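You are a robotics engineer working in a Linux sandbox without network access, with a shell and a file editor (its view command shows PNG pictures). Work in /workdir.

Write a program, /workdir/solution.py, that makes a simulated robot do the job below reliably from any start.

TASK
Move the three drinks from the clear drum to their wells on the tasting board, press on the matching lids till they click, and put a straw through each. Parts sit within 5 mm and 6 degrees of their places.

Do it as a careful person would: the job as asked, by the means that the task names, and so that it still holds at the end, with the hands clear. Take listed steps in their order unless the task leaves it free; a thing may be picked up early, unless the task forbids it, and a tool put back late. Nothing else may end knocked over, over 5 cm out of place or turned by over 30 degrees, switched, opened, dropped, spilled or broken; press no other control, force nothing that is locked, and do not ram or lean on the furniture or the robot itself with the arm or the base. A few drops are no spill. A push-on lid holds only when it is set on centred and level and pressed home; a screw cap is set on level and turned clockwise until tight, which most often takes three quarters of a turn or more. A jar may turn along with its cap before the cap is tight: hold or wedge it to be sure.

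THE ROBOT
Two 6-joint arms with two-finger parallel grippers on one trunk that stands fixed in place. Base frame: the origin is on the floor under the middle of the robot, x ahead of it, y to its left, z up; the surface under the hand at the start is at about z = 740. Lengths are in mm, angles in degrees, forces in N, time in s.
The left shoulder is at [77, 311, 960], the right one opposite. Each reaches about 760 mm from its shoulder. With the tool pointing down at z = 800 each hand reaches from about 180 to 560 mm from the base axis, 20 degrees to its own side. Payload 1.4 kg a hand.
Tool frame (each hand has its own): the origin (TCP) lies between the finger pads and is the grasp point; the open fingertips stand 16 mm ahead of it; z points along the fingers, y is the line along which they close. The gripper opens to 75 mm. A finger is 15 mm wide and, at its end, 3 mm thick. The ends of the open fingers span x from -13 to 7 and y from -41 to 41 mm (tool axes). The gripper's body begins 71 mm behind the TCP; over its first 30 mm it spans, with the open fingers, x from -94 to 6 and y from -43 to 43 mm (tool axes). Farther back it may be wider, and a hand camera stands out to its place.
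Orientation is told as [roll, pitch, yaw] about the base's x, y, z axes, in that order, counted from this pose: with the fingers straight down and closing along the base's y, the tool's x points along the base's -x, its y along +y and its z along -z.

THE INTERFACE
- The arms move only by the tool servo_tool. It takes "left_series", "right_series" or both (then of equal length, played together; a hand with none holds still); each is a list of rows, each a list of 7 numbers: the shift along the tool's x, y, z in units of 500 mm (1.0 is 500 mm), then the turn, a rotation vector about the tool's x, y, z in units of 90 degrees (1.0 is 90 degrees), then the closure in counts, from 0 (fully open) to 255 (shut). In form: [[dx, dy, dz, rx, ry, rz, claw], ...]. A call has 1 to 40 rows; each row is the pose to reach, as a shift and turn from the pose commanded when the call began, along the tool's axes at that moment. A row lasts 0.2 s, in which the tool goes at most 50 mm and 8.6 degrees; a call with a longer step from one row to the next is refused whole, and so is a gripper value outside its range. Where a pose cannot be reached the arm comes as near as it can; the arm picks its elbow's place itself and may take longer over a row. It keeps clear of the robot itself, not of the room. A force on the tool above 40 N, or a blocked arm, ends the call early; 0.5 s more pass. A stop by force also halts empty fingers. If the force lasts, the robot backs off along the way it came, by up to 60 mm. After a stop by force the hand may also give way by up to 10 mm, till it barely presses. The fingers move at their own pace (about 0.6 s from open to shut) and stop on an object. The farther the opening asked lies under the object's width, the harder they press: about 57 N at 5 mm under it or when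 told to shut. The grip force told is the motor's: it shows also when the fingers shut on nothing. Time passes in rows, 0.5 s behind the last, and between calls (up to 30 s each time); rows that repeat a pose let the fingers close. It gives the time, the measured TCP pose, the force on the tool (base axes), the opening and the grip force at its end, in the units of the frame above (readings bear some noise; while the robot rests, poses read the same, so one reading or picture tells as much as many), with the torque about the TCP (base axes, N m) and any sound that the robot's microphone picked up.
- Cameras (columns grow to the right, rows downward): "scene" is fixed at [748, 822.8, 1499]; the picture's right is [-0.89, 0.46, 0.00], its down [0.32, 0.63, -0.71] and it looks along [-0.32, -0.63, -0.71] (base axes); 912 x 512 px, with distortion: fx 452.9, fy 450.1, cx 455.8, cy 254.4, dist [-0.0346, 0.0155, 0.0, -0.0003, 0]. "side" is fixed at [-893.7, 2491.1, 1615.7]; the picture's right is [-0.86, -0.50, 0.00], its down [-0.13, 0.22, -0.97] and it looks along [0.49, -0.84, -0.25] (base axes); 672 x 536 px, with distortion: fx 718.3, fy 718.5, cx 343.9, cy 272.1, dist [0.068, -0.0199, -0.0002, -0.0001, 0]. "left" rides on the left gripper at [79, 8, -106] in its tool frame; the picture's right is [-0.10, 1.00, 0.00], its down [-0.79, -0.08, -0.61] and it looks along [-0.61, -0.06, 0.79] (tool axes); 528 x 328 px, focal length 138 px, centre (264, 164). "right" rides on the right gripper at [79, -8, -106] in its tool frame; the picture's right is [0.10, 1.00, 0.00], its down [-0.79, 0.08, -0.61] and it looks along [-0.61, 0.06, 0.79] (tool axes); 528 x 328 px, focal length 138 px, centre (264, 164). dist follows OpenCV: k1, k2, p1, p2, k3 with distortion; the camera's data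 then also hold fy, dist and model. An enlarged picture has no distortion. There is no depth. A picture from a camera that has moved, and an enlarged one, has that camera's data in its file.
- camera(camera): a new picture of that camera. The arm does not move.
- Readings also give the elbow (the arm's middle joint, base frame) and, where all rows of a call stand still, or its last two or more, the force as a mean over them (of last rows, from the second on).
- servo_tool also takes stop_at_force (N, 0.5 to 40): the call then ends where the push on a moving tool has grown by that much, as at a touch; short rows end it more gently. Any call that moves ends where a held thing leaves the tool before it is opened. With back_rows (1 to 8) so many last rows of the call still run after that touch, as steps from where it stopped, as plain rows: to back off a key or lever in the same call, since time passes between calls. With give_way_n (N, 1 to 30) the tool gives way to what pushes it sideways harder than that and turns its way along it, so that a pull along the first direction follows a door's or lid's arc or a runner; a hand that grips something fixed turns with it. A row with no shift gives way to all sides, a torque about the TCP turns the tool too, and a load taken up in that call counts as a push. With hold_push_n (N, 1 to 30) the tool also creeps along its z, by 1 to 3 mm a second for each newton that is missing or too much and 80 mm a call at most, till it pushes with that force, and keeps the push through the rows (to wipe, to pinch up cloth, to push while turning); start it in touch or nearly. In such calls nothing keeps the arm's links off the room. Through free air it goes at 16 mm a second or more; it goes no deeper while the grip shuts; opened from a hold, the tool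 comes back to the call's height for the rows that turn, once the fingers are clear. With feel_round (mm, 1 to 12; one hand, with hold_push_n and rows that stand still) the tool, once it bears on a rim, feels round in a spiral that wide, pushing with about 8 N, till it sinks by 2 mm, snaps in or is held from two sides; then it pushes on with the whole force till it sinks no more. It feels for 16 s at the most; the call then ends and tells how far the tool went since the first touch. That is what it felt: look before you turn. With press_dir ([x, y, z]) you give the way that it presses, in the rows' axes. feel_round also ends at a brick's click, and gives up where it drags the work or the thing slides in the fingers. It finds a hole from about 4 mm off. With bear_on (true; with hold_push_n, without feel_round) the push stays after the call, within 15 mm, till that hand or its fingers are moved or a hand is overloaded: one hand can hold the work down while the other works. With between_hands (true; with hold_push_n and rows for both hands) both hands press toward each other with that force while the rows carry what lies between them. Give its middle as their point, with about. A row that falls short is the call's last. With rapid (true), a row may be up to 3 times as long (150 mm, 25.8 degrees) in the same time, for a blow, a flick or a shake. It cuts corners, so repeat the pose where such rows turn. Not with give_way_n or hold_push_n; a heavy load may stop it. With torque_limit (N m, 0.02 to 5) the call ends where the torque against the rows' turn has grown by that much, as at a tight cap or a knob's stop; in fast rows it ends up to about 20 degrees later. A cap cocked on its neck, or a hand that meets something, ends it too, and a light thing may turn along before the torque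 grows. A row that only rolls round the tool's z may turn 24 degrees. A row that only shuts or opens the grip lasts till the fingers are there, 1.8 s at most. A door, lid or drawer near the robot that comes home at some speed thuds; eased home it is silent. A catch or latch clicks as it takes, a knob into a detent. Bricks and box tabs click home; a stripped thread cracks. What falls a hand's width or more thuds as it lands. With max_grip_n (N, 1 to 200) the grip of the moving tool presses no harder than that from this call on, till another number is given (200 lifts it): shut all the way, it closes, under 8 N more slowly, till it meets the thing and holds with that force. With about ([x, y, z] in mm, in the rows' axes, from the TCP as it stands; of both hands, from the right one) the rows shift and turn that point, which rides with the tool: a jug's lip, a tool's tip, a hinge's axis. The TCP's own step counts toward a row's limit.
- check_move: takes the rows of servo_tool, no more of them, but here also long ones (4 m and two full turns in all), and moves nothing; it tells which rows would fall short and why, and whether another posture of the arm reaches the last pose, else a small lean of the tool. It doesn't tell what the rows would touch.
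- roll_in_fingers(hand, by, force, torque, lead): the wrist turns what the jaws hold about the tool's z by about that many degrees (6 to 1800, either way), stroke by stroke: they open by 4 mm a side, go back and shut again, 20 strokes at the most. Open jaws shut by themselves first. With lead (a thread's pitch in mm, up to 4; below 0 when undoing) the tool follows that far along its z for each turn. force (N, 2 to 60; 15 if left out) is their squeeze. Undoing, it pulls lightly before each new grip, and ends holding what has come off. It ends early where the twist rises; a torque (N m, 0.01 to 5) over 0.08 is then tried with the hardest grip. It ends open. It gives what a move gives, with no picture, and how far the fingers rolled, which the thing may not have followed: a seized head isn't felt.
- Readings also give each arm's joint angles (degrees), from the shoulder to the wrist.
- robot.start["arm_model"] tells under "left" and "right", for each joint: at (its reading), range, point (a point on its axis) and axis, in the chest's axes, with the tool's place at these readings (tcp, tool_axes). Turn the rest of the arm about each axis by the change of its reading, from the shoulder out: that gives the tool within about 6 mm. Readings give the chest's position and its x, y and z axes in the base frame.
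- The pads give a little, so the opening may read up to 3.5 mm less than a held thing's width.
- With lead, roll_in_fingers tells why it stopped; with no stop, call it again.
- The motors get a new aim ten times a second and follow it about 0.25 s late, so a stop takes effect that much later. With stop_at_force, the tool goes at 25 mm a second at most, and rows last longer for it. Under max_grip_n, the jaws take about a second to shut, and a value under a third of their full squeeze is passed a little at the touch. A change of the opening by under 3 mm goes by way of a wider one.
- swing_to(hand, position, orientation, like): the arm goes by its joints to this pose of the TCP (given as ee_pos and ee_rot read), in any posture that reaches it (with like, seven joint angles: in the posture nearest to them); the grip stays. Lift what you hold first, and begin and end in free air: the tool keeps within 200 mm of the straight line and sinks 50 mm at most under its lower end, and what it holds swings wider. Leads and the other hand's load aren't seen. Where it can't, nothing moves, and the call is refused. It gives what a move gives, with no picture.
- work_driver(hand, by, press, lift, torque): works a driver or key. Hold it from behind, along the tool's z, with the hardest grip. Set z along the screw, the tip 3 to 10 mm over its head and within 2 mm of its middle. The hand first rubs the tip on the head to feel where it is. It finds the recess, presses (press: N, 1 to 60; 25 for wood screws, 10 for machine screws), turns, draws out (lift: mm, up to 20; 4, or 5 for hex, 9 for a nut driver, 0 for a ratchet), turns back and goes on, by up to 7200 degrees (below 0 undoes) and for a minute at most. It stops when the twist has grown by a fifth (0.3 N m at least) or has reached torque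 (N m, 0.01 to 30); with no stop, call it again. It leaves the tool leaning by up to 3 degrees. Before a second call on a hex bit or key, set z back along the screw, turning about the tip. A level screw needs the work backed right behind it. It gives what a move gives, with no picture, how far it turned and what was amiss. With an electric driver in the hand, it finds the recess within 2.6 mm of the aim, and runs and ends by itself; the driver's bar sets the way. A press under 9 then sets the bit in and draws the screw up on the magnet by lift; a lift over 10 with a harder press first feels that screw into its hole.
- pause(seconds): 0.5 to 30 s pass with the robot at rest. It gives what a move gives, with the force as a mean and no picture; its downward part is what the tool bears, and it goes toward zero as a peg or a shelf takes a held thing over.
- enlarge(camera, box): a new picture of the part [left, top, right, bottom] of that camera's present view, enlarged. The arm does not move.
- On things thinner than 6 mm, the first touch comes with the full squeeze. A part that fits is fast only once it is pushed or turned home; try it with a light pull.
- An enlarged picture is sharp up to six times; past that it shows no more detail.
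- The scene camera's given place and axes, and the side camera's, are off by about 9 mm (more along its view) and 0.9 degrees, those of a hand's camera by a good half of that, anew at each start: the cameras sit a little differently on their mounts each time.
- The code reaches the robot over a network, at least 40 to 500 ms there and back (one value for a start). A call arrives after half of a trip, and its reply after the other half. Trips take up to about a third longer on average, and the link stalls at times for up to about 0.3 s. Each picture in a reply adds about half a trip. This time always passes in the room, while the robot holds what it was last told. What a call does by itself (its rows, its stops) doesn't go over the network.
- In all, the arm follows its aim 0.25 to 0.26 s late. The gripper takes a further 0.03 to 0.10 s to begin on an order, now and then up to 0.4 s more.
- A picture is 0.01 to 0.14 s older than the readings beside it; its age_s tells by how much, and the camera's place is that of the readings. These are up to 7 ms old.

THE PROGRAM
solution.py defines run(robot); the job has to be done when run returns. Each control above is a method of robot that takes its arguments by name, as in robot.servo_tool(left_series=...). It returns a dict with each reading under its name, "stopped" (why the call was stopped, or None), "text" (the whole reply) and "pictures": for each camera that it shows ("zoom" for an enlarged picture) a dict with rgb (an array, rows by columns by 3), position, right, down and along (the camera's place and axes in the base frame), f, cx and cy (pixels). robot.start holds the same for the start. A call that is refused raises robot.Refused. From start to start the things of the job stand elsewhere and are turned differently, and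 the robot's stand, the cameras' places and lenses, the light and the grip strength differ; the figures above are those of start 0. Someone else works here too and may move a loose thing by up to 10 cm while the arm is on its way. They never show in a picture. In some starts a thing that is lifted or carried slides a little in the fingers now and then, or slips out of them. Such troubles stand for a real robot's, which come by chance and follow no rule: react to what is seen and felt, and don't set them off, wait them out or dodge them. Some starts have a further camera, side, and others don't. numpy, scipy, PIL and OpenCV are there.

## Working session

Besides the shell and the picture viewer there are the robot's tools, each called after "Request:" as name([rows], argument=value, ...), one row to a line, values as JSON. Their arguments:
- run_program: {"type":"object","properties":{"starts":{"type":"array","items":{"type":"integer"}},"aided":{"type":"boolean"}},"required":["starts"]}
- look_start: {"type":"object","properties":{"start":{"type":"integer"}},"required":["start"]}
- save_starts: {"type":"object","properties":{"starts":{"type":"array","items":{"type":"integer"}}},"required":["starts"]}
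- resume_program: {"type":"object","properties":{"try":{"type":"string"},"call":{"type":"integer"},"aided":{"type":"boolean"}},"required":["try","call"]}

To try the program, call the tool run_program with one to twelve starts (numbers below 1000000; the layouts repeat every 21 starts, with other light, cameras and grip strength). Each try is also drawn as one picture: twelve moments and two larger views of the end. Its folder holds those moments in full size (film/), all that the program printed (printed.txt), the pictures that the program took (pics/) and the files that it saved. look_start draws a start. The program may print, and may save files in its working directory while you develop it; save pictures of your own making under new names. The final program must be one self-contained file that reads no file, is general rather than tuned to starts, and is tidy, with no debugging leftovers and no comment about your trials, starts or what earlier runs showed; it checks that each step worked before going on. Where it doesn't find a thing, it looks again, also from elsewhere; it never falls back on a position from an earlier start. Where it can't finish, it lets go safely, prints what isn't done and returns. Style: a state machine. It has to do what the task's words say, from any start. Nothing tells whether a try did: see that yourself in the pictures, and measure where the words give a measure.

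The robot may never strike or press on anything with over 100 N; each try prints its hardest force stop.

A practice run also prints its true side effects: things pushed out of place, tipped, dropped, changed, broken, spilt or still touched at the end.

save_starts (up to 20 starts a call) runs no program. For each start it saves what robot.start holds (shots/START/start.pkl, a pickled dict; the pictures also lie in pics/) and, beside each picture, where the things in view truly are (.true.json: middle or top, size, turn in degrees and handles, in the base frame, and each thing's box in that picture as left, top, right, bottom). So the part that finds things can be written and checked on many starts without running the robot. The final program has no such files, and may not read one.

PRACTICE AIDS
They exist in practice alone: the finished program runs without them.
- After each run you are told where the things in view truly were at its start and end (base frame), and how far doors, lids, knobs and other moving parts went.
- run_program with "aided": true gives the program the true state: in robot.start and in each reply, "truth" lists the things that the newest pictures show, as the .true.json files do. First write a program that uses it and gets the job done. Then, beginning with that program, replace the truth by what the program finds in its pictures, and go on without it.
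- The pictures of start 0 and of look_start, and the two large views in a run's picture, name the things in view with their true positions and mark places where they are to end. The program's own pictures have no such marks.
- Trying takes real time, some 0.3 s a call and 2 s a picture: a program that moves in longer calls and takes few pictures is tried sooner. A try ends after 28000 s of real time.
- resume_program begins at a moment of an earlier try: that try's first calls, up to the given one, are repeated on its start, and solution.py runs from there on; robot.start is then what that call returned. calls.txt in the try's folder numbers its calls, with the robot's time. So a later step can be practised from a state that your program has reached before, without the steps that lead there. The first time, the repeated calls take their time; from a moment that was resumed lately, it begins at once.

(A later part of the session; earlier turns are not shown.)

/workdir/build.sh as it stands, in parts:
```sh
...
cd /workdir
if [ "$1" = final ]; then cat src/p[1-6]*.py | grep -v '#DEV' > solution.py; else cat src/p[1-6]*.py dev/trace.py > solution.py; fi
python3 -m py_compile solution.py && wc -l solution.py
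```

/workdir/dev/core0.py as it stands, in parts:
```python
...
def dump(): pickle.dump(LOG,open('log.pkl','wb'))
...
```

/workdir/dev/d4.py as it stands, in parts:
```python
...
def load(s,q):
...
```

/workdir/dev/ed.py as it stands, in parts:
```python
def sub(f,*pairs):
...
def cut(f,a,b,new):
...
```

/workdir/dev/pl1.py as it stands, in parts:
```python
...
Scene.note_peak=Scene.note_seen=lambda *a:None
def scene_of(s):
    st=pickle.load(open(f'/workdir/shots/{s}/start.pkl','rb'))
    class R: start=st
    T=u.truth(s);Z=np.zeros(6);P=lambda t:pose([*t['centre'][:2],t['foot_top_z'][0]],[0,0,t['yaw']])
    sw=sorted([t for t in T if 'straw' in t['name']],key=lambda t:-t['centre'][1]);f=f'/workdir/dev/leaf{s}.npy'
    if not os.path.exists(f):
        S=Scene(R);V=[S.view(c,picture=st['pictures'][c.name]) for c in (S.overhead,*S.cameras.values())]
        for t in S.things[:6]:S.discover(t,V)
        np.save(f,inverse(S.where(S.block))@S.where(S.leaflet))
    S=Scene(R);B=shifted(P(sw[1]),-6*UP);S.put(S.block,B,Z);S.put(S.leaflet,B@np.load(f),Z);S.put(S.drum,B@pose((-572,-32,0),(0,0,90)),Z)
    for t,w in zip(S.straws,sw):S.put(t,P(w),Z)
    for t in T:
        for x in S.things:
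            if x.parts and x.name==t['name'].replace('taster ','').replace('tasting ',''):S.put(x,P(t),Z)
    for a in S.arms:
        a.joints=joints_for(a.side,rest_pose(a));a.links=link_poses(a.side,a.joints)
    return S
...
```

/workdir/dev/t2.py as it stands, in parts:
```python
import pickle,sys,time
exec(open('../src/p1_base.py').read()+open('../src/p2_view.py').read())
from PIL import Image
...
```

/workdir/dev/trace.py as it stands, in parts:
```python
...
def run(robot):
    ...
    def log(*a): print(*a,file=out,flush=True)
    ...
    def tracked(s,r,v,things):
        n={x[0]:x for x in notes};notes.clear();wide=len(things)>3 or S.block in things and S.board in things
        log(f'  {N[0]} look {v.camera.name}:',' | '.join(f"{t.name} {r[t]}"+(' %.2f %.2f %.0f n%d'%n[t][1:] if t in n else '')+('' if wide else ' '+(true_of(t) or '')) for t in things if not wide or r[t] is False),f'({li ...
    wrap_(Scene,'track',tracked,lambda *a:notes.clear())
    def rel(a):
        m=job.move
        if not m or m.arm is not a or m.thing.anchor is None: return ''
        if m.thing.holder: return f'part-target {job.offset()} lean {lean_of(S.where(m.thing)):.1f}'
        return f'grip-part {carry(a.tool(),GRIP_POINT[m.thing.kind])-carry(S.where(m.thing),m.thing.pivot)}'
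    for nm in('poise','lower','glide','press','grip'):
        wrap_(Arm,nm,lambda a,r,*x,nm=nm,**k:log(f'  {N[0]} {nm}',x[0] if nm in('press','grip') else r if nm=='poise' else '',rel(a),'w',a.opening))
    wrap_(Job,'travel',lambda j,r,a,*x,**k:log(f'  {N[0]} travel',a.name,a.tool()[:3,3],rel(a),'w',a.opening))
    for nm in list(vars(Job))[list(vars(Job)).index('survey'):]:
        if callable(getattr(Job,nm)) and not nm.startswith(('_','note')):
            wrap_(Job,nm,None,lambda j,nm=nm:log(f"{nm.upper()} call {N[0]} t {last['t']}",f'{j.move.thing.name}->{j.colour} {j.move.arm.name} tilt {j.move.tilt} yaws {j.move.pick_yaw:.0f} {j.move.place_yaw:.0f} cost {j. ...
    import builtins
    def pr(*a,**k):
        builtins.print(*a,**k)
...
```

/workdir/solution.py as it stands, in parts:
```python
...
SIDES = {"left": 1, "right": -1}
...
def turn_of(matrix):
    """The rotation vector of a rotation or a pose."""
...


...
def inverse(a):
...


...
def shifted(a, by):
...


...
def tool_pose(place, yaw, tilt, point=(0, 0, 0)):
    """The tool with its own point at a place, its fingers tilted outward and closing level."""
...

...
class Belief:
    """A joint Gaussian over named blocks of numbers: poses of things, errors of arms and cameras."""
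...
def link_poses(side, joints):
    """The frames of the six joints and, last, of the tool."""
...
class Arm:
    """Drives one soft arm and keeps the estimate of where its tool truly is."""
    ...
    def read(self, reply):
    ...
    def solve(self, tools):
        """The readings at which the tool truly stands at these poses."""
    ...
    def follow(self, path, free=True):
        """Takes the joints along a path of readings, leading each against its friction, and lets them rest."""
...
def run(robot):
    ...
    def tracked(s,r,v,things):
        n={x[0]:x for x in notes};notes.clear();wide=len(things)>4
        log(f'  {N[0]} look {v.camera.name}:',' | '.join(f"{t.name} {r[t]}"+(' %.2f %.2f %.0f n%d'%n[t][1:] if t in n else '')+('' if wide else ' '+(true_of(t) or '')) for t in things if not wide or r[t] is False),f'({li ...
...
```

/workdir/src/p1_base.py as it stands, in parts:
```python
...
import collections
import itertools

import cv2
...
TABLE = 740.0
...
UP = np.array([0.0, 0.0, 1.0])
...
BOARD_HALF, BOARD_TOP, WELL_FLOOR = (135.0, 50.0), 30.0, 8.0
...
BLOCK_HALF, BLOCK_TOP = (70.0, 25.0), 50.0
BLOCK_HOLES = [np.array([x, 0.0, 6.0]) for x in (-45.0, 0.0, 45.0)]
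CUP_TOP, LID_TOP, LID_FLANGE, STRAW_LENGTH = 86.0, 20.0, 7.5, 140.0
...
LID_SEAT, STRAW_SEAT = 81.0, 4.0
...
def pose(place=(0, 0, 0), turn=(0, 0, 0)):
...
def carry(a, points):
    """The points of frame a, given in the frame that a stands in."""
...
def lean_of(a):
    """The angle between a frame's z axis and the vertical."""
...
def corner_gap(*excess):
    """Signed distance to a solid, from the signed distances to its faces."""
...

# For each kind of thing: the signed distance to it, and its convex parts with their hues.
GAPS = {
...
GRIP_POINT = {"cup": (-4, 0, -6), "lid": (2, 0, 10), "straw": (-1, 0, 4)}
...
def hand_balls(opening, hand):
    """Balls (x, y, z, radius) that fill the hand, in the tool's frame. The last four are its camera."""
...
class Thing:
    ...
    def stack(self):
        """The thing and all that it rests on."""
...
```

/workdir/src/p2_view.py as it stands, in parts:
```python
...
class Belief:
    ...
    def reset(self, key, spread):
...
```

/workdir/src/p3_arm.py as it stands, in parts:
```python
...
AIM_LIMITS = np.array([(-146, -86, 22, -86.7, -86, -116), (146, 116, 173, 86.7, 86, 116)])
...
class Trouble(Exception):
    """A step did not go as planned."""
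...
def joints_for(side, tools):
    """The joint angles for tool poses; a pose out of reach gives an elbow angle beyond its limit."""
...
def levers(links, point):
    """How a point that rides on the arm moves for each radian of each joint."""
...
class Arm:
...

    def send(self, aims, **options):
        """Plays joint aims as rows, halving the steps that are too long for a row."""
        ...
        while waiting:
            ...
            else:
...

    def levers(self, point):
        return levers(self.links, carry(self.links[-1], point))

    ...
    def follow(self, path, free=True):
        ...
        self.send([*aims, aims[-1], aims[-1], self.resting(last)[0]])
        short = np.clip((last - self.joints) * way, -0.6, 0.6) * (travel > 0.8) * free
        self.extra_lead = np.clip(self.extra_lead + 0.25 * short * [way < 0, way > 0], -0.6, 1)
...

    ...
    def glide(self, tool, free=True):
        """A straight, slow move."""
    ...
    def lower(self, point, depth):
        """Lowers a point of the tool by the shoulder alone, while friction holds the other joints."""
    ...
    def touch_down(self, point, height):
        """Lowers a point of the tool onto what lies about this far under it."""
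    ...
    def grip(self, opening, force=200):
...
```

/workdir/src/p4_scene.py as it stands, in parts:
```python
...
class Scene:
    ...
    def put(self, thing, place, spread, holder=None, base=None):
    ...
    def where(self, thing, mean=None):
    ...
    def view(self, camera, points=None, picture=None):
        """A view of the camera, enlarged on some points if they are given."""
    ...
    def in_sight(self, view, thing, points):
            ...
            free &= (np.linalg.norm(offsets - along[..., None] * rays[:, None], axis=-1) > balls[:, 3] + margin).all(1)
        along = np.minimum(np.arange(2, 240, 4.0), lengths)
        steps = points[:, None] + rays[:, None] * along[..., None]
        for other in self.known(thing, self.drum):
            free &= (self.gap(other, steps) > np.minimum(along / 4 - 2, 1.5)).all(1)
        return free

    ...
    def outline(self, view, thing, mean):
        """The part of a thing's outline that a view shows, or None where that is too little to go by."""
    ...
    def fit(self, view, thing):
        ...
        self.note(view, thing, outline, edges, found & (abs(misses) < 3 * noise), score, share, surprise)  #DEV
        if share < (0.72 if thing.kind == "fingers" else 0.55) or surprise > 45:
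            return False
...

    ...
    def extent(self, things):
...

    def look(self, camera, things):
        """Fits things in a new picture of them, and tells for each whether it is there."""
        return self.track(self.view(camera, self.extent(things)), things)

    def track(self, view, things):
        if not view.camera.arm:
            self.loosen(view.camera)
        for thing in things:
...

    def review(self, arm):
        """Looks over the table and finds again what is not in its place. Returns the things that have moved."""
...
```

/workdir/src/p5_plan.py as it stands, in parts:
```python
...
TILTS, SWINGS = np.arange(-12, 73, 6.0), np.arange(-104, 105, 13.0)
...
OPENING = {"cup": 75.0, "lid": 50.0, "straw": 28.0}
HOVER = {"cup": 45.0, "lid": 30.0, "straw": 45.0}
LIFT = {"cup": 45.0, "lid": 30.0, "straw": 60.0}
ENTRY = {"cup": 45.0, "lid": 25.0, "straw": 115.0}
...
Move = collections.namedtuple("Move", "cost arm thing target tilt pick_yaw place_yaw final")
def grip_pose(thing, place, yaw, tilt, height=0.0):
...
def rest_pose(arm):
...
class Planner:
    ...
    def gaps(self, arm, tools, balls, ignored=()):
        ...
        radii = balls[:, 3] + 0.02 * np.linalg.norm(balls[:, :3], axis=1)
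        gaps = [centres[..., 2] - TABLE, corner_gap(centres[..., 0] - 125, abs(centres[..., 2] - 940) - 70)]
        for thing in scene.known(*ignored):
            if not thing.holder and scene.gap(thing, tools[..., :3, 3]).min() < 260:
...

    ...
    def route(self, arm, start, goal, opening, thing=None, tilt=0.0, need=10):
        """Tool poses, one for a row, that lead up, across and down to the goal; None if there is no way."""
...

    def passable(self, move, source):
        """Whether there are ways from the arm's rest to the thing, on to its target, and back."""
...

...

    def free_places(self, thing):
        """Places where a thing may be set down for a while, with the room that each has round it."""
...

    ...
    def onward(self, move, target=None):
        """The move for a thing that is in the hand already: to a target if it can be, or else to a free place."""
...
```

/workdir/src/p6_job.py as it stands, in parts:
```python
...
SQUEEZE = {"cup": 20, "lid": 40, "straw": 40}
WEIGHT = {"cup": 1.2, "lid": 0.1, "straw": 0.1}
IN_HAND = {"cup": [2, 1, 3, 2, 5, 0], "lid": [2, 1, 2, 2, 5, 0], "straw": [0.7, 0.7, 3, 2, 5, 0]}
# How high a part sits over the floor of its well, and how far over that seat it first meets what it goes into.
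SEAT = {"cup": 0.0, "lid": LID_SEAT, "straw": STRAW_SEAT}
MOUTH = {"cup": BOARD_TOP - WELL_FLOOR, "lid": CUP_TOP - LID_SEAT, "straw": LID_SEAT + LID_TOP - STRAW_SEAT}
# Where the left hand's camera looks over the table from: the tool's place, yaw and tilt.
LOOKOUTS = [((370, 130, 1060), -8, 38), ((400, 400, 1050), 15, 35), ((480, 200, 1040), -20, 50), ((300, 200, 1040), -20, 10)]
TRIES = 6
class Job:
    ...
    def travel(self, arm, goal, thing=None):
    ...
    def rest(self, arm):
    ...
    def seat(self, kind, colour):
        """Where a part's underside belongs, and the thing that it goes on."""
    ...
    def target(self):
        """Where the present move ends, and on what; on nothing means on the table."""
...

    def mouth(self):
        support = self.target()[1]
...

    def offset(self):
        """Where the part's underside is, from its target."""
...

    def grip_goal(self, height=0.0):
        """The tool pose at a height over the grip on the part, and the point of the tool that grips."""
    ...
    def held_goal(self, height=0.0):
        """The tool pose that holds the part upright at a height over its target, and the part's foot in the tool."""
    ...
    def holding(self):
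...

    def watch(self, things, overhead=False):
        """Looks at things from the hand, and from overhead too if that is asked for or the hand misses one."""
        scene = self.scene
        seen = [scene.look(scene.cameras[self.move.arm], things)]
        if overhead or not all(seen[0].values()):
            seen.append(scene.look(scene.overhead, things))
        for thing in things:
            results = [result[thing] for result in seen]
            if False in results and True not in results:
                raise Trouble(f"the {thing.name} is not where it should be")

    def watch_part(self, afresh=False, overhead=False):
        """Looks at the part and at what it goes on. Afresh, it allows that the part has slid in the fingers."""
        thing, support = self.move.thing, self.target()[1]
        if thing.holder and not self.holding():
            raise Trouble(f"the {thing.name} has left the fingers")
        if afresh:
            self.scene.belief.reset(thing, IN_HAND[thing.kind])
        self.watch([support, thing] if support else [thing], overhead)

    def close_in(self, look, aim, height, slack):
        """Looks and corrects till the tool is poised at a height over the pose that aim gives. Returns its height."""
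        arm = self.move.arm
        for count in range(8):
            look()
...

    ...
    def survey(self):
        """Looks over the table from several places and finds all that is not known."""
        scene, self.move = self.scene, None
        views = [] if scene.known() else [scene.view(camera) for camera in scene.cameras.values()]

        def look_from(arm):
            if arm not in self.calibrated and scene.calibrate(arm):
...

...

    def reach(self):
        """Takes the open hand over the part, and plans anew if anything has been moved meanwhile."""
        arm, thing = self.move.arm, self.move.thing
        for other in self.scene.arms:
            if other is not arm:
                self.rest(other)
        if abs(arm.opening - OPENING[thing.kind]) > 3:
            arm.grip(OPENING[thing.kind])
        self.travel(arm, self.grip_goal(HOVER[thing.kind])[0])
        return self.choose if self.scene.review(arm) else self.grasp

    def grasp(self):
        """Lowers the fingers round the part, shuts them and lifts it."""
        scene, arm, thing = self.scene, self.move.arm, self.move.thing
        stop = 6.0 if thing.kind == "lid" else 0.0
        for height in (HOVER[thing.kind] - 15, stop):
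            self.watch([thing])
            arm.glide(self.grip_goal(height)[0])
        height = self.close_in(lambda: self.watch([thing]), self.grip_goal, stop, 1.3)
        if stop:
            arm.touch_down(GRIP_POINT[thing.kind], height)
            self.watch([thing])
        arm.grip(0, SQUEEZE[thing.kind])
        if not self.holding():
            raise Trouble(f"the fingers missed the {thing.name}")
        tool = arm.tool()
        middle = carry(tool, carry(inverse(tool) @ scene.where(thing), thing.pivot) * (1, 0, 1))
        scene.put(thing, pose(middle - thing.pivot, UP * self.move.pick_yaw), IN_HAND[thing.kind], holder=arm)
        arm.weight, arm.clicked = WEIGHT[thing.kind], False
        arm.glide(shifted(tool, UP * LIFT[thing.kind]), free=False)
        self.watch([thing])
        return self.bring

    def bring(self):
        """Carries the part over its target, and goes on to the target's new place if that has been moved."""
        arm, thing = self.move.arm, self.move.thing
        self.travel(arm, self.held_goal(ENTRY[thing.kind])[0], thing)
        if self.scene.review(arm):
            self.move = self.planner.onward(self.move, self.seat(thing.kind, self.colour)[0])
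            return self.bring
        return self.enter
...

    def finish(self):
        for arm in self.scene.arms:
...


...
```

View /workdir/runs/022_start10/film.png

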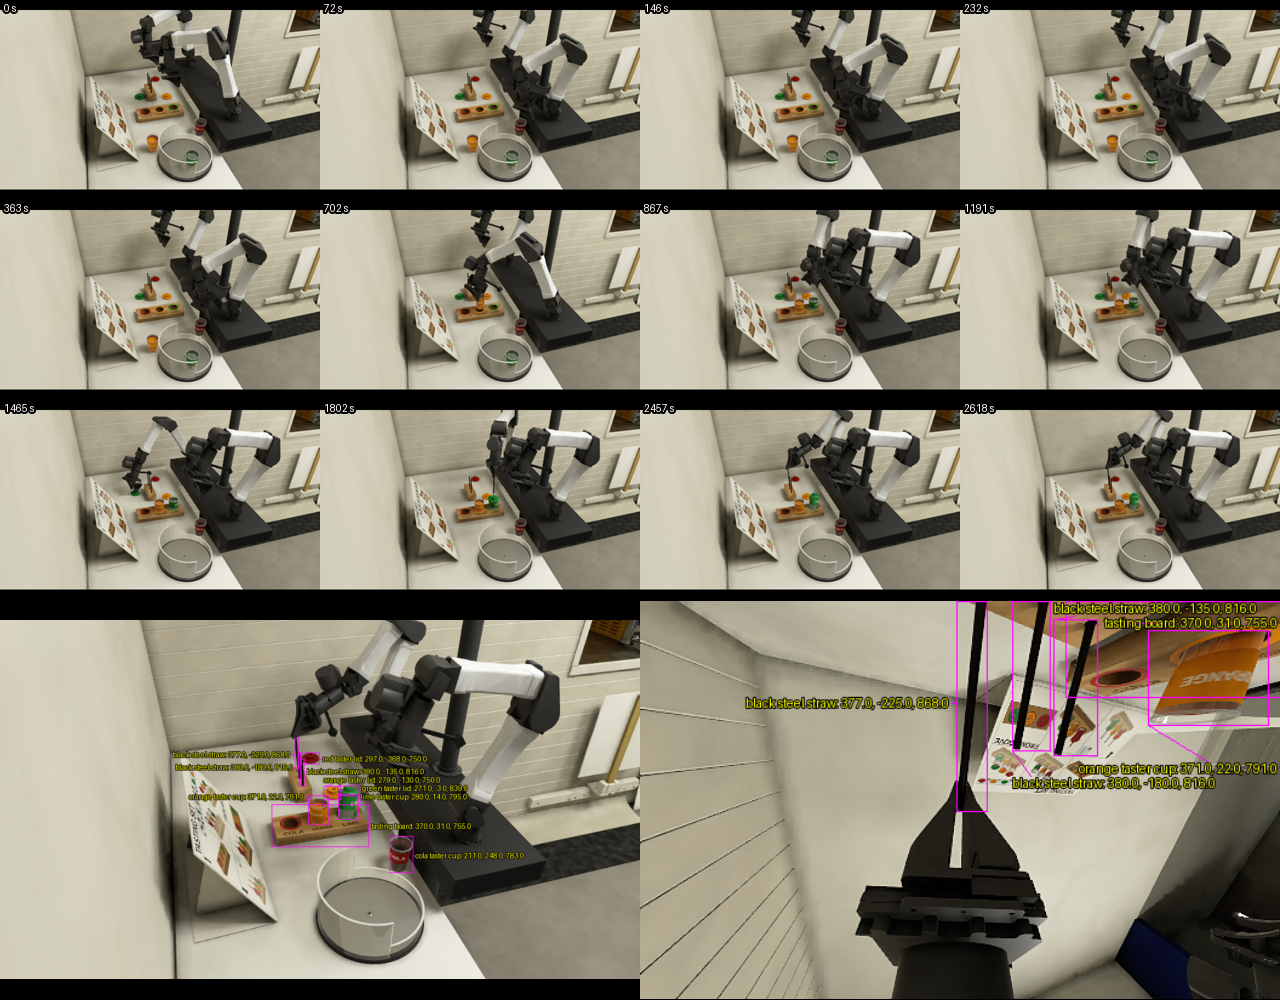

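```bash
cd /workdir && cat > dev/x6.py <<'E'

import pickle,re
def run(robot):
    np.set_printoptions(precision=2,suppress=True,linewidth=200)
    B=Belief();arms=[Arm(robot,n,B) for n in SIDES];L=[]
    def go(a,T):
        q=a.solve(T);n=int(np.ceil(abs(q-a.joints).max()/4));q0=a.joints
        a.follow([q0+(q-q0)*k/n for k in range(1,n+1)]);return a.joints-q
    for a in arms: go(a,tool_pose((240,290*a.side,1050),0,22))
    a=arms[0]
    def chk(Ts):
        S=[inverse(link_poses(1,a.aim)[-1])@T for T in Ts]
        return robot.check_move(left_series=[np.r_[s[:3,3]/500,turn_of(s)/90,0].tolist() for s in S])
    for az in(20,-20,-45):
        for z in(765,830,900):
            for t in(-18,0,18,42):
                for sw in(-70,0,70):
                    P=lambda r,z:tool_pose((60+r*np.cos(np.radians(az)),300+r*np.sin(np.radians(az)),z),az+sw,t)
                    Ts=[P(380,z+40)]+[P(r,z) for r in np.linspace(380,114,39)]
                    r=chk(Ts);L.append((az,z,t,sw,np.array(Ts),r['text']))
    print({k:v for k,v in r.items() if k!='truth'})
    pickle.dump(L,open('log.pkl','wb'))
    T=tool_pose((400,300,900),0,24);print('before',go(a,T))
    a.aim=a.aim+[2,2,-3,3,2,3];print('offset',go(a,shifted(T,(30,30,30))),go(a,T));a.extra_lead*=0
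    q=a.joints;t=a.reply['t'];r=robot.swing_to(hand='left',position=a.reply['left_ee_pos'],orientation=a.reply['left_ee_rot']);a.read(r);print(r['text'][:300],a.joints-q,r['t']-t);a.aim=q
    print('after',go(a,shifted(T,(30,30,30))),go(a,T))
E
cat src/p[1-3]*.py dev/x6.py > solution.py
```

```text
(no output)
```

Request:
run_program(starts=[10], aided=true)

```text
start 10: the program ran to its end; ended at 27 s after 116 calls; force stops 0; side effects: none; picture: runs/023_start10/film.png
truly, at the start (base frame, mm): tasting board middle [370.0, 31.0, 755.0], turned 179.0 degrees; cola taster cup middle [211.0, 248.0, 783.0], turned -43.0 degrees; black steel straw middle [380.0, -135.0, 816.0], turned -90.0 degrees; orange taster cup middle [477.0, 292.0, 783.0], turned -39.0 degrees; black steel straw middle [380.0, -180.0, 816.0], turned -90.0 degrees; lime taster cup middle [337.0, 449.0, 797.0], turned -40.0 degrees; black steel straw middle [380.0, -225.0, 816.0], turned -90.0 degrees; red taster lid middle [297.0, -368.0, 750.0], turned -34.0 degrees; orange taster lid middle [279.0, -130.0, 750.0], turned 27.0 degrees; green taster lid middle [451.0, -178.0, 750.0], turned -93.0 degrees; tasting leaflet middle [664.0, 139.0, 873.0], turned -88.0 degrees
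truly, at the end (base frame, mm): tasting board middle [370.0, 31.0, 755.0], turned 179.0 degrees; cola taster cup middle [211.0, 248.0, 783.0], turned -43.0 degrees; black steel straw middle [380.0, -135.0, 816.0], turned -90.0 degrees; orange taster cup middle [477.0, 292.0, 783.0], turned -39.0 degrees; black steel straw middle [380.0, -180.0, 816.0], turned -90.0 degrees; lime taster cup middle [337.0, 449.0, 797.0], turned -40.0 degrees; black steel straw middle [380.0, -225.0, 816.0], turned -90.0 degrees; red taster lid middle [297.0, -368.0, 750.0], turned -34.0 degrees; orange taster lid middle [279.0, -130.0, 750.0], turned 27.0 degrees; green taster lid middle [451.0, -178.0, 750.0], turned -93.0 degrees; tasting leaflet middle [664.0, 139.0, 873.0], turned -88.0 degrees
{'stopped': None, 'text': "left hand would fall short: row 37, 38, 39, 40 (row 37: the arm would meet the robot's body; short by 4.0 mm and 0.0 degrees; no clear posture reaches the last pose from here; it does with the tool turned by [5.0, 26.0, 14.0] degrees about the base axes)", 'left hand would fall short': "row 37, 38, 39, 40 (row 37: the arm would meet the robot's body; short by 4.0 mm and 0.0 degrees; no clear posture reaches the last pose from here; it does with the tool turned by [5.0, 26.0, 14.0] degrees about the base axes)", 'pictures': {}}
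before [ 0.19 -0.18 -0.09  0.66  0.03  0.32]
offset [-1.81 -2.76  3.35 -3.59 -2.01 -2.8 ] [-2.02 -1.88  2.96 -2.96 -1.3  -2.84]
t: 22.7
left_ee_pos: [404.4, 289.1, 906.6]
left_ee_rot: [-0.3, -27.5, 1.2]
left_wrist_force: [0.4, 0.3, 0.3]
left_moment: [-0.03, 0.01, 0.01]
left_grip_width: 75.0
left_finger_force: 0.1
left_joint angles: [2.0, 3.1, 0.0, 120.0, 29.4, 91.2, 2.8]
left_elbow: [93.9, 299.0, 1224.0]
right_ee_pos: [242.1 [0.01 0.03 0.03 0.04 0.11 0.01] 0.8999999999999986
after [ 0.17 -0.46  0.1  -0.16 -0.17 -0.01] [-0.    0.06 -0.02  0.27  0.1  -0.  ]
```

```bash
cd /workdir/dev && cat > f7.py <<'E'
import glob,pickle,re
exec(''.join(open(f).read() for f in sorted(glob.glob('/workdir/src/p[1-3]*.py'))))
np.set_printoptions(precision=0,suppress=True,linewidth=200)
L=pickle.load(open('../runs/023_start10/log.pkl','rb'));R={}
for az,z,t,sw,Ts,txt in L:
    m=re.search(r'\(row (\d+): ([^;]*);',txt)
    if not m: s='ok'
    else:
        k=int(m[1])-1;q=joints_for(1,Ts[k]);b=hand_balls(75,1);c=carry(Ts[k],b[:,:3]);s=f"r{np.hypot(*(Ts[k][:2,3]-(60,300))):.0f} J{q[1:4]} x{(c[:,0]-b[:,3])[c[:,2]<960].min():.0f} {m[2][-6:]}"
    R.setdefault((az,z,t),[]).append(s)
for k,v in R.items():print(k,' | '.join(v))
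E
python3 f7.py
```

```text
(20, 765, -18) r149 J[ 20. 148.  25.] x157 s body | r121 J[ 23. 144.  32.] x107 s body | r170 J[ 22. 144.  27.] x135 s body
(20, 765, 0) r156 J[  6. 157.  17.] x137 s body | r142 J[  8. 155.  17.] x88 s body | r170 J[  8. 154.  17.] x135 s body
(20, 765, 18) r170 J[  1. 160.  13.] x129 s body | r247 J[ 12. 148.   2.] x156 s body | r170 J[  1. 160.  13.] x135 s body
(20, 765, 42) r184 J[ 11. 157.  17.] x118 s body | r268 J[ 13. 167. -42.] x152 s body | r170 J[  9. 159.  18.] x135 s body
(20, 830, -18) r142 J[  3. 146.  45.] x156 s body | r380 J[58. 49. 91.] x394 ulder) | r170 J[  8. 140.  45.] x158 s body
(20, 830, 0) r149 J[-12. 152.  40.] x130 s body | r163 J[ -3. 144.  39.] x107 s body | r156 J[-10. 150.  40.] x145 s body
(20, 830, 18) r156 J[-19. 155.  39.] x116 s body | r177 J[-19. 156.  25.] x90 s body | r163 J[-17. 154.  38.] x152 s body
(20, 830, 42) r170 J[ -9. 154.  42.] x113 s body | r268 J[-12. 162. -11.] x152 s body | r163 J[-10. 155.  43.] x152 s body
(20, 900, -18) ok | r380 J[ 63.  23. 112.] x394 ulder) | ok
(20, 900, 0) r121 J[-28. 144.  64.] x128 s body | r149 J[-15. 136.  59.] x177 s body | r121 J[-28. 144.  64.] x114 s body
(20, 900, 18) r128 J[-35. 146.  64.] x122 s body | r191 J[-24. 141.  45.] x198 s body | r128 J[-35. 146.  64.] x119 s body
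(20, 900, 42) r135 J[-26. 146.  72.] x80 s body | r219 J[-42. 157.  23.] x106 s body | r135 J[-26. 146.  72.] x125 s body
(-20, 765, -18) r170 J[ 22. 144.  27.] x135 s body | r121 J[ 23. 144.  32.] x113 s body | r149 J[ 20. 148.  25.] x143 s body
(-20, 765, 0) r170 J[  8. 154.  17.] x135 s body | r142 J[  8. 155.  17.] x94 s body | r156 J[  6. 157.  17.] x123 s body
(-20, 765, 18) r170 J[  1. 160.  13.] x135 s body | r240 J[ 11. 150.   1.] x155 s body | r212 J[  9. 151.  14.] x155 s body
(-20, 765, 42) r170 J[  9. 159.  18.] x135 s body | r261 J[ 12. 168. -42.] x151 s body | r226 J[ 16. 149.  15.] x152 s body
(-20, 830, -18) r170 J[  8. 140.  45.] x158 s body | r380 J[58. 49. 91.] x394 ulder) | r142 J[  3. 146.  45.] x156 s body
(-20, 830, 0) r156 J[-10. 150.  40.] x145 s body | r163 J[ -3. 144.  39.] x114 s body | r149 J[-12. 152.  40.] x117 s body
(-20, 830, 18) r163 J[-17. 154.  38.] x152 s body | r177 J[-19. 156.  25.] x96 s body | r156 J[-19. 155.  39.] x102 s body
(-20, 830, 42) r163 J[-10. 155.  43.] x152 s body | r261 J[-15. 163. -10.] x151 s body | r226 J[  1. 144.  35.] x152 s body
(-20, 900, -18) ok | r380 J[ 63.  23. 112.] x394 ulder) | ok
(-20, 900, 0) r121 J[-28. 144.  64.] x114 s body | r149 J[-15. 136.  59.] x177 s body | r121 J[-28. 144.  64.] x128 s body
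(-20, 900, 18) r128 J[-35. 146.  64.] x119 s body | r191 J[-24. 141.  45.] x198 s body | r128 J[-35. 146.  64.] x122 s body
(-20, 900, 42) r135 J[-26. 146.  72.] x125 s body | r219 J[-42. 157.  23.] x112 s body | r135 J[-26. 146.  72.] x66 s body
(-45, 765, -18) r282 J[ 36. 117.  38.] x128 s body | r191 J[ 32. 126.  40.] x148 s body | r170 J[ 22. 144.  27.] x114 s body
(-45, 765, 0) r275 J[ 25. 129.  26.] x144 s body | r212 J[ 19. 138.  22.] x134 s body | r184 J[ 11. 151.  18.] x87 s body
(-45, 765, 18) r261 J[ 17. 139.  17.] x158 s body | r275 J[ 17. 142.   4.] x155 s body | r324 J[ 27. 123.  23.] x156 s body
(-45, 765, 42) r233 J[ 17. 148.  15.] x156 s body | r296 J[ 16. 160. -38.] x153 s body | r352 J[ 32. 121.  20.] x153 s body
(-45, 830, -18) r282 J[ 26. 114.  51.] x161 s body | r380 J[58. 49. 91.] x293 ulder) | r177 J[  9. 139.  45.] x159 s body
(-45, 830, 0) r233 J[  7. 134.  39.] x132 s body | r198 J[  5. 136.  39.] x124 s body | r177 J[ -5. 146.  39.] x82 s body
(-45, 830, 18) r219 J[ -3. 143.  35.] x132 s body | r205 J[-12. 151.  23.] x106 s body | r191 J[-10. 149.  36.] x62 s body
(-45, 830, 42) r205 J[ -3. 148.  37.] x137 s body | r296 J[ -5. 156. -13.] x153 s body | r352 J[ 22. 117.  34.] x153 s body
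(-45, 900, -18) ok | r380 J[ 63.  23. 112.] x293 ulder) | ok
(-45, 900, 0) r121 J[-28. 144.  64.] x54 s body | r149 J[-15. 136.  59.] x123 s body | r121 J[-28. 144.  64.] x118 s body
(-45, 900, 18) r128 J[-35. 146.  64.] x83 s body | r191 J[-24. 141.  45.] x139 s body | r128 J[-35. 146.  64.] x106 s body
(-45, 900, 42) r135 J[-26. 146.  72.] x102 s body | r219 J[-42. 157.  23.] x98 s body | r135 J[-26. 146.  72.] x-0 s body
```

```bash
cd /workdir/dev && cat >> f7.py <<'E'
print()
b=hand_balls(75,1);rad=b[:,3]+.02*np.linalg.norm(b[:,:3],axis=1);C=[]
for az,z,t,sw,Ts,txt in L:
    m=re.search(r'\(row (\d+): ([^;]*);',txt)
    if m and 'body' not in m[2]:continue
    C.append((int(m[1])-1 if m else 40,np.einsum("...ij,bj->...bi",Ts[:,:3,:3],b[:,:3])+Ts[:,None,:3,3]))
K=np.array([k for k,c in C]);c=np.array([c for k,c in C]);out=[]
for x0 in(140,145,150,155):
  for z0 in(850,855,860,865,870):
    for r in(30,40,50,60):
      for cx in(40,50,60,70):
        g=(np.minimum(corner_gap(c[...,0]-x0,c[...,2]-z0),np.hypot(c[...,0]-cx,c[...,1]-300)-r)-rad).min(-1)
        k=np.where((g<0).any(1),(g<0).argmax(1),40);d=k-K;out.append((abs(d).mean(),x0,z0,r,cx,np.percentile(d,[0,10,50,90,100])))
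for o in sorted(out,key=lambda o:o[0])[:5]:print(o)
E
python3 f7.py | tail -5
```

```text
(np.float64(0.9509803921568627), 155, 860, 60, 50, array([-6., -1.,  0.,  2.,  3.]))
(np.float64(0.9705882352941176), 155, 855, 60, 50, array([-6., -1.,  0.,  2.,  3.]))
(np.float64(0.9803921568627451), 155, 860, 50, 60, array([-6., -1.,  1.,  2.,  3.]))
(np.float64(0.9901960784313726), 155, 860, 40, 70, array([-6., -1.,  1.,  2.,  3.]))
(np.float64(0.9901960784313726), 155, 860, 50, 50, array([-6.,  0.,  1.,  2.,  3.]))
```

```bash
cd /workdir/dev && python3 - <<'E'
from ed import *
sub('p1_base.py',('import itertools\n','import contextlib\nimport itertools\nimport re\n'))
cut('p3_arm.py','    def send(','    def levers(self','''    def series(self, aims):
        """The argument of a call that has these joint aims for its rows."""
        back = inverse(link_poses(self.side, self.aim)[-1])
        steps = [back @ link_poses(self.side, aim)[-1] for aim in aims]
        return {self.name + "_series": [np.r_[step[:3, 3] / 500, turn_of(step) / 90, self.claw].tolist() for step in steps]}

    def reached(self, tools):
        """How many of these poses, one after the other, the robot says it would reach."""
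        short = re.search(r"fall short: rows? (\\d+)", self.robot.check_move(**self.series(self.solve(tools)))["text"])
        return int(short[1]) - 1 if short else len(tools)

    def send(self, aims, **options):
        """Plays joint aims as rows, halving the steps that are too long for a row."""
        rows, waiting = [self.aim], list(np.clip(aims, *AIM_LIMITS))
        while waiting:
            step = inverse(link_poses(self.side, rows[-1])[-1]) @ link_poses(self.side, waiting[0])[-1]
            if np.linalg.norm(step[:3, 3]) > 49 or np.linalg.norm(turn_of(step)) > 8.4:
                waiting.insert(0, (waiting[0] + rows[-1]) / 2)
            else:
                rows.append(waiting.pop(0))
        for first in range(1, len(rows), 40):
            batch = rows[first:first + 40]
            self.read(self.robot.servo_tool(**self.series(batch), **options))
            self.aim = batch[-1]
            self.clicked |= any(sound in self.reply["text"] for sound in ("click", "snap"))
            if self.reply["stopped"]:
                self.aim = self.joints
                raise Trouble(self.reply["stopped"])

    def reset_aim(self):
        """Makes the measured pose the commanded one, which a row that falls short shifts unseen."""
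        joints, (place, turn, like) = self.joints, (self.reply[self.name + key] for key in ("_ee_pos", "_ee_rot", "_joint angles"))
        with contextlib.suppress(self.robot.Refused):
            self.read(self.robot.swing_to(hand=self.name, position=place, orientation=turn, like=like))
            self.aim = joints

''')
sub('p3_arm.py',('''        short = np.clip((last''','''        if free and abs(last - self.joints).max() > 2:
            self.reset_aim()
            return
        short = np.clip((last'''))
sub('p4_scene.py',
 ('np.minimum(np.arange(2, 240, 4.0), lengths)','np.minimum(np.linspace(1.4, 15.5, 60) ** 2, lengths)'),
 ('np.minimum(along / 4 - 2, 1.5)','np.minimum(along / 4 - 0.5, 1.5)'),
 ('(0.72 if thing.kind == "fingers" else 0.55)','(0.72 if thing.kind == "fingers" else np.interp(outline.scale, (1, 2), (0.55, 0.38)))'))
cut('p4_scene.py','    def look(','    def track(','''    def look(self, camera, things):
        """Fits things, and what they rest on, in a new picture of them, and tells for each whether it is there."""
        stacked = {part for thing in things for part in thing.stack()}
        order = sorted(filter(stacked.__contains__, self.things), key=lambda thing: (bool(thing.holder), len(thing.stack())))
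        return self.track(self.view(camera, self.extent(things)), order)

''')
sub('p5_plan.py',('''        gaps = [centres[..., 2] - TABLE, corner_gap(centres[..., 0] - 125, abs(centres[..., 2] - 940) - 70)]
''','''        gaps = [centres[..., 2] - TABLE, trunk_gap(centres)]
'''))
sub('p1_base.py',('''# For each kind of thing: the signed''','''def trunk_gap(p):
    """The distance from the plate and the shoulders, as far as the robot keeps clear of them."""
    shoulders = corner_gap(np.hypot(p[..., 0] - 60, abs(p[..., 1]) - 300) - 52, p[..., 2] - 1010)
    return np.minimum(corner_gap(p[..., 0] - 150, p[..., 2] - 860), shoulders)


# For each kind of thing: the signed'''))
cut('p5_plan.py','    def passable(','    def free_places(','''    def blocked_end(self, move, source):
        """The end of a move, 0 for the pick and 1 for the place, that the arm cannot get to, or None."""
        arm, thing, kind = move.arm, move.thing, move.thing.kind
        grips = grip_pose(thing, source, move.pick_yaw, move.tilt), grip_pose(thing, move.target, move.place_yaw, move.tilt)
        ways = [self.route(arm, rest_pose(arm), shifted(grip, UP * HOVER[kind]), OPENING[kind]) for grip in grips]
        across = self.route(arm, shifted(grips[0], UP * LIFT[kind]), shifted(grips[1], UP * ENTRY[kind]), OPENING[kind], thing, move.tilt)
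        if any(way is None for way in (*ways, across)):
            return int(ways[1] is None)
        ways = [[*way[np.linspace(0, len(way) - 1, 11, dtype=int)]] for way in (*ways, across)]
        ends = [[shifted(grip, (-6, 0, -8)), grip] for grip in grips]
        tools = np.array(ways[0] + ends[0] + ways[2] + ends[1] + ways[1][::-1])
        reached = arm.reached(tools)
        return None if reached == len(tools) else int(reached > len(tools) / 2)

    def direct(self, thing, source, target, final):
        """The best move that takes a thing from one place to another in one grip."""
        arms = self.scene.arms
        picks, pick_cost = map(np.array, zip(*(self.grips(arm, thing, source, LIFT[thing.kind]) for arm in arms)))
        places, place_cost = map(np.array, zip(*(self.grips(arm, thing, target, ENTRY[thing.kind]) for arm in arms)))
        for _ in range(30):
            cost = pick_cost[..., None] + place_cost[..., None, :]
            side, tilt, *swings = np.unravel_index(cost.argmin(), cost.shape)
            if not np.isfinite(cost.min()):
                break
            move = Move(cost.min(), arms[side], thing, target, TILTS[tilt], picks[side, swings[0]], places[side, swings[1]], final)
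            end = self.blocked_end(move, source)
            if end is None:
                return move
            (pick_cost, place_cost)[end][side, tilt, swings[end]] = np.inf
        return None

''')
cut('p6_job.py','    def watch(','    def close_in(','''    def watch(self, things, overhead=False):
        """Looks at things from the hand, and from overhead too if that is asked for or the hand misses one.

        Returns those that are missing: in view, but not seen.
        """
        scene = self.scene
        seen = [scene.look(scene.cameras[self.move.arm], things)]
        if overhead or not all(map(seen[0].get, things)):
            seen.append(scene.look(scene.overhead, things))
        return {thing for thing in seen[0] if {result[thing] for result in seen} - {None} == {False}}

    def watch_part(self, *others, afresh=False, overhead=False):
        """Looks at the part, which has to be there. Afresh, it allows that the part has slid in the fingers."""
        thing = self.move.thing
        if afresh:
            self.scene.belief.reset(thing, IN_HAND[thing.kind])
        missing = self.watch([*others, thing], overhead)
        if thing in missing or thing.holder and not self.holding():
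            raise Trouble(f"the {thing.name} is not where it should be")
        for other in others:
            if missing >= set(other.stack()):
                raise Trouble(f"the {other.name} is not where it should be")

''')
cut('p6_job.py','    def reach(','    def finish(','''    def reach(self):
        """Takes the open hand over the part, and plans anew if anything has been moved meanwhile."""
        arm, thing = self.move.arm, self.move.thing
        arm.reset_aim()
        if abs(arm.opening - OPENING[thing.kind]) > 3:
            arm.grip(OPENING[thing.kind])
        self.travel(arm, self.grip_goal(HOVER[thing.kind])[0])
        return self.choose if self.scene.review(arm) else self.grasp

    def grasp(self):
        """Lowers the fingers round the part, shuts them and lifts it."""
        scene, arm, thing = self.scene, self.move.arm, self.move.thing
        stop = 6.0 if thing.kind == "lid" else 0.0
        for height in (HOVER[thing.kind] - 15, stop):
            self.watch_part()
            arm.glide(self.grip_goal(height)[0])
        height = self.close_in(lambda: self.watch([thing]), self.grip_goal, stop, 1.3)
        if stop:
            arm.touch_down(GRIP_POINT[thing.kind], height)
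            self.watch([thing])
        arm.grip(0, SQUEEZE[thing.kind])
        if not self.holding():
            raise Trouble(f"the fingers missed the {thing.name}")
        tool = arm.tool()
        middle = carry(tool, carry(inverse(tool) @ scene.where(thing), thing.pivot) * (1, 0, 1))
        scene.put(thing, pose(middle - thing.pivot, UP * self.move.pick_yaw), IN_HAND[thing.kind], holder=arm)
        arm.weight, arm.clicked = WEIGHT[thing.kind], False
        arm.glide(shifted(tool, UP * LIFT[thing.kind]), free=False)
        self.watch_part()
        return self.bring

    def bring(self):
        """Carries the part over its target, and goes on to the target's new place if that has been moved."""
        arm, thing = self.move.arm, self.move.thing
        self.travel(arm, self.held_goal(ENTRY[thing.kind])[0], thing)
        if self.scene.review(arm):
            return self.redirect
        return self.enter if self.target()[1] and self.failures[thing] < TRIES + 3 else self.put_aside

    def redirect(self):
        """Plans the way on for the part in the hand: to its seat, or aside once it has failed too often."""
        thing = self.move.thing
        self.move = self.planner.onward(self.move, self.seat(thing.kind, self.colour)[0] if self.failures[thing] < TRIES else None)
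        return self.bring

    def put_aside(self):
        arm = self.move.arm
        arm.glide(self.held_goal(6)[0])
        arm.touch_down(self.held_goal()[1], self.offset()[2] + 1)
        return self.let_go

    def enter(self):
        """Lines the part up and lowers it into the mouth of what it goes on."""
        arm, thing, support = self.move.arm, self.move.thing, self.target()[1]
        mouth, lid = MOUTH[support.kind], thing.kind == "lid"
        height = self.close_in(lambda: self.watch_part(support, afresh=True, overhead=True), lambda: self.held_goal(mouth - 1), 10, 0.9)
        if lid:
            arm.touch_down(self.held_goal()[1], height)
        else:
            arm.lower(self.held_goal()[1], height + 8)
        self.watch_part(support, overhead=True)
        aside, above = np.linalg.norm(self.offset()[:2]), self.offset()[2] - mouth
        if not (arm.clicked or aside < 2.8 and above < 2 if lid else aside < 4.5 and above < -2.5):
            raise Trouble(f"the {thing.name} has not found its way in")
        return self.press if lid else self.sink

    def sink(self):
        """Takes a cup or a straw down to its seat, centred."""
        arm, thing, support = self.move.arm, self.move.thing, self.target()[1]
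        arm.glide(self.held_goal(4)[0], free=False)
        height = self.close_in(lambda: self.watch_part(support), self.held_goal, 4, 1.3)
        arm.touch_down(self.held_goal()[1], height)
        self.watch_part(support)
        if self.offset()[2] > 3.5:
            raise Trouble(f"the {thing.name} has not gone all the way down")
        return self.let_go

    def press(self):
        """Presses the lid, harder each time, till it clicks."""
        arm = self.move.arm
        for force in (6, 18, 24, 30):
            if not arm.clicked:
                arm.press(force, self.held_goal()[1])
        if not arm.clicked:
            raise Trouble(f"the {self.move.thing.name} has not clicked")
        return self.let_go

    def let_go(self):
        """Opens the fingers and lifts them off. A lid that has clicked is never pulled at again."""
        arm, thing = self.move.arm, self.move.thing
        place, support = self.target()
        if arm.clicked and thing.kind == "lid":
            self.placed["lid", self.colour] = thing
        self.scene.put(thing, pose(place + self.offset() * (1, 1, 0)), [2, 2, 2, 2, 2, 0], base=support)
        arm.weight = 0.0
        arm.grip(OPENING[thing.kind])
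        arm.glide(shifted(arm.tool(), UP * HOVER[thing.kind]))
        return self.check

    def check(self):
        """Measures, with the hand clear, whether the part sits at its target."""
        scene, thing = self.scene, self.move.thing
        seen = [scene.look(scene.cameras[self.move.arm], thing.stack()[:2])[thing]]
        self.rest(self.move.arm)
        seen.append(scene.look(scene.overhead, thing.stack())[thing])
        part, (place, support) = scene.where(thing), self.target()
        miss = carry(part, thing.pivot / 2) - thing.pivot / 2 - place
        self.note_check(thing, miss, lean_of(part))  #DEV
        if not any(seen) or self.move.final and (np.linalg.norm(miss) > 4.5 or lean_of(part) > 5):
            raise Trouble(f"the {thing.name} does not sit as it should")
        scene.put(thing, pose(place + miss * (1, 1, 0)), [0.6, 0.6, 0.3, 0.2, 0.2, 0], base=support)
        if self.move.final:
            self.placed[thing.kind, self.colour] = thing
        else:
            self.failures[thing] += 1
        return self.choose

    def recover(self):
        """Backs the hand off. A part that is still held is brought again; any other is sought and fetched anew."""
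        if not self.move:
            return self.survey
        scene, arm, thing = self.scene, self.move.arm, self.move.thing
        if thing.holder and thing.kind == "lid" and arm.clicked:
            return self.let_go
        if thing.holder and self.holding():
            arm.glide(shifted(arm.tool(), UP * np.clip(ENTRY[thing.kind] - self.offset()[2], 0, ENTRY[thing.kind])), free=False)
            scene.belief.reset(thing, 2 * np.array(IN_HAND[thing.kind]))
            self.watch([thing])
            scene.put(thing, scene.where(thing), IN_HAND[thing.kind], holder=arm)
            return self.redirect
        arm.weight = 0.0
        arm.grip(OPENING[thing.kind])
        self.rest(arm)
        if thing.holder or not thing.base:
            thing.anchor = thing.holder = None
        return self.survey

''')
cut('p6_job.py','    def mouth(','    def offset(','')
sub('p6_job.py',('''# How high a part sits over the floor of its well, and how far over that seat it first meets what it goes into.
SEAT = {"cup": 0.0, "lid": LID_SEAT, "straw": STRAW_SEAT}
MOUTH = {"cup": BOARD_TOP - WELL_FLOOR, "lid": CUP_TOP - LID_SEAT, "straw": LID_SEAT + LID_TOP - STRAW_SEAT}
''','''# How high a part sits over the floor of its well.
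SEAT = {"cup": 0.0, "lid": LID_SEAT, "straw": STRAW_SEAT}
# For each thing that takes a part: how far its mouth lies over that part's seat.
MOUTH = {"board": BOARD_TOP - WELL_FLOOR, "cup": CUP_TOP - LID_SEAT, "lid": LID_SEAT + LID_TOP - STRAW_SEAT,
         "block": BLOCK_TOP - BLOCK_HOLES[0][2]}
'''),('''        scene, self.move = self.scene, None
        for under''','''        scene, self.move = self.scene, None
        for arm in scene.arms:
            self.rest(arm)
        for under'''))
s=open('pl1.py').read().replace("def scene_of","Arm.reached=lambda s,t:len(t)\ndef scene_of");open('pl1.py','w').write(s)
s=open('trace.py').read().replace("'lower','glide'","'lower','reset_aim','glide'").replace("wide=len(things)>3","wide=len(things)>4");open('trace.py','w').write(s)
E
export OMP_NUM_THREADS=1; (python3 pl1.py 0 2 4 6 8 10 12 14 16 18 20 > /tmp/a.txt 2>&1 & python3 pl1.py 1 3 5 7 9 11 13 15 17 19 > /tmp/b.txt 2>&1; wait); cat /tmp/a.txt /tmp/b.txt | sort -n; cd ..; ./build.sh
```

```text
0 cr L24 0.0 | co L24 4.6 | cg L24 0.0 | lo L24 1.3 | lg L24 1.2 | lr* R42 8.4 | lr L24 1.2 | sr L36 0.6 | so L42 0.9 | sg L48 1.2 36
1 cr L36 0.8 | co L24 0.0 | cg L24 0.0 | lo L24 1.2 | lr* R48 7.8 | lr L24 1.2 | lg L24 1.2 | sr L30 0.3 | so L36 0.6 | sg L42 0.9 21
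2 cr L24 0.0 | cg L24 0.0 | co L24 0.1 | lr L24 1.2 | lg* R24 6.6 | lg L24 1.2 | lo L24 1.2 | sr L42 0.9 | sg L48 1.2 | so R54 1.5 8
3 cg R30 0.3 | co R30 0.4 | cr* L72 7.2 | cr R18 0.5 | lg R30 2.0 | lo R42 2.6 | lr R42 3.5 | sg R42 0.9 | so R30 0.3 | sr R24 0.0 5
4 cr L24 0.1 | co L24 0.6 | cg L30 0.7 | lr L48 4.5 | lo L36 1.9 | lg L24 1.2 | sr L42 0.9 | so L48 1.2 | sg R36 0.6 3
5 cr L24 0.4 | co L24 0.0 | cg L24 0.6 | lr R42 2.1 | lo L24 1.2 | lg R30 1.6 | sr L36 0.6 | so L42 0.9 | sg L48 1.2 3
6 cr L30 0.3 | co L24 0.1 | cg L24 0.2 | lo L24 1.2 | lg R24 1.2 | lr* R24 7.4 | lr L30 1.5 | sr L48 1.2 | so R42 0.9 | sg R24 0.0 26
7 cg L24 0.1 | cr L24 0.0 | co L12 1.8 | lg R24 1.7 | lr R24 1.3 | lo L24 1.2 | sg R24 0.0 | sr L36 0.6 | so R30 0.3 3
8 cg L24 0.0 | co L24 0.5 | cr L24 0.0 | lg L24 1.2 | lo L24 1.2 | lr R36 1.9 | sg L30 0.3 | so L36 0.6 | sr L42 0.9 2
9 cr L24 0.2 | co L18 1.9 | cg L24 0.1 | lr R36 1.8 | lo R30 1.6 | lg L30 1.5 | sr L42 0.9 | so R42 0.9 | sg L48 1.2 3
10 cr L12 1.2 | co L18 0.9 | cg L24 0.3 | lr R24 1.4 | lo L24 1.2 | lg R0 2.9 | sr R30 0.3 | so R24 0.0 | sg R24 0.0 4
11 cr L24 0.5 | co L18 4.2 | cg L24 0.0 | lr R30 1.5 | lo R24 1.2 | lg R24 1.4 | sr L36 0.6 | so R30 0.3 | sg R24 0.0 3
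12 cr L24 0.1 | co L36 0.8 | cg L24 0.8 | lr L24 1.2 | lo L24 1.2 | lg L30 1.6 | sr L36 0.6 | so L42 0.9 | sg R36 0.7 3
13 cg L36 1.0 | co L24 0.1 | cr L24 1.4 | lg L36 1.8 | lo* R24 6.6 | lo L24 1.2 | lr L30 1.5 | sg L48 1.2 | so L60 1.8 | sr R60 1.8 6
14 cg L24 0.7 | co L42 1.6 | cr L24 0.2 | lg L24 1.2 | lo L24 1.2 | lr R42 4.4 | sg L36 0.6 | so L42 0.9 | sr L48 1.2 3
15 cg L24 0.0 | co L30 1.1 | cr L18 0.4 | lg R30 1.5 | lo R24 1.7 | lr L24 1.2 | sg L30 0.3 | so R24 0.0 | sr R24 0.0 3
16 cr L36 3.3 | co L36 4.2 | cg L24 0.6 | lr R24 1.8 | lo R24 1.2 | lg L24 1.2 | sr R36 0.6 | so R24 0.0 | sg R24 0.0 3
17 cr R30 0.3 | cg R72 3.2 | NO cup ['orange'] | lr R30 1.9 | lo R24 1.2 | lg R12 2.6 | sr R42 0.9 | so R30 0.3 | sg R24 0.0 4
18 cr L24 0.0 | co L24 0.6 | cg L24 1.0 | lr R48 5.2 | lo L24 1.2 | lg L24 1.2 | sr L42 0.9 | so L48 1.2 | sg R30 0.3 3
19 cg L24 0.0 | co L24 0.2 | cr L24 0.1 | lg R48 2.5 | lo L24 1.2 | lr L24 1.2 | sg L42 0.9 | so L48 1.2 | sr R36 0.6 3
20 cr L24 0.1 | co L36 5.7 | cg L24 0.0 | lr L36 2.1 | lg L24 1.2 | lo* R18 10.5 | lo L24 1.2 | sr L36 0.6 | so L42 0.9 | sg R36 0.8 25
1558 solution.py
```

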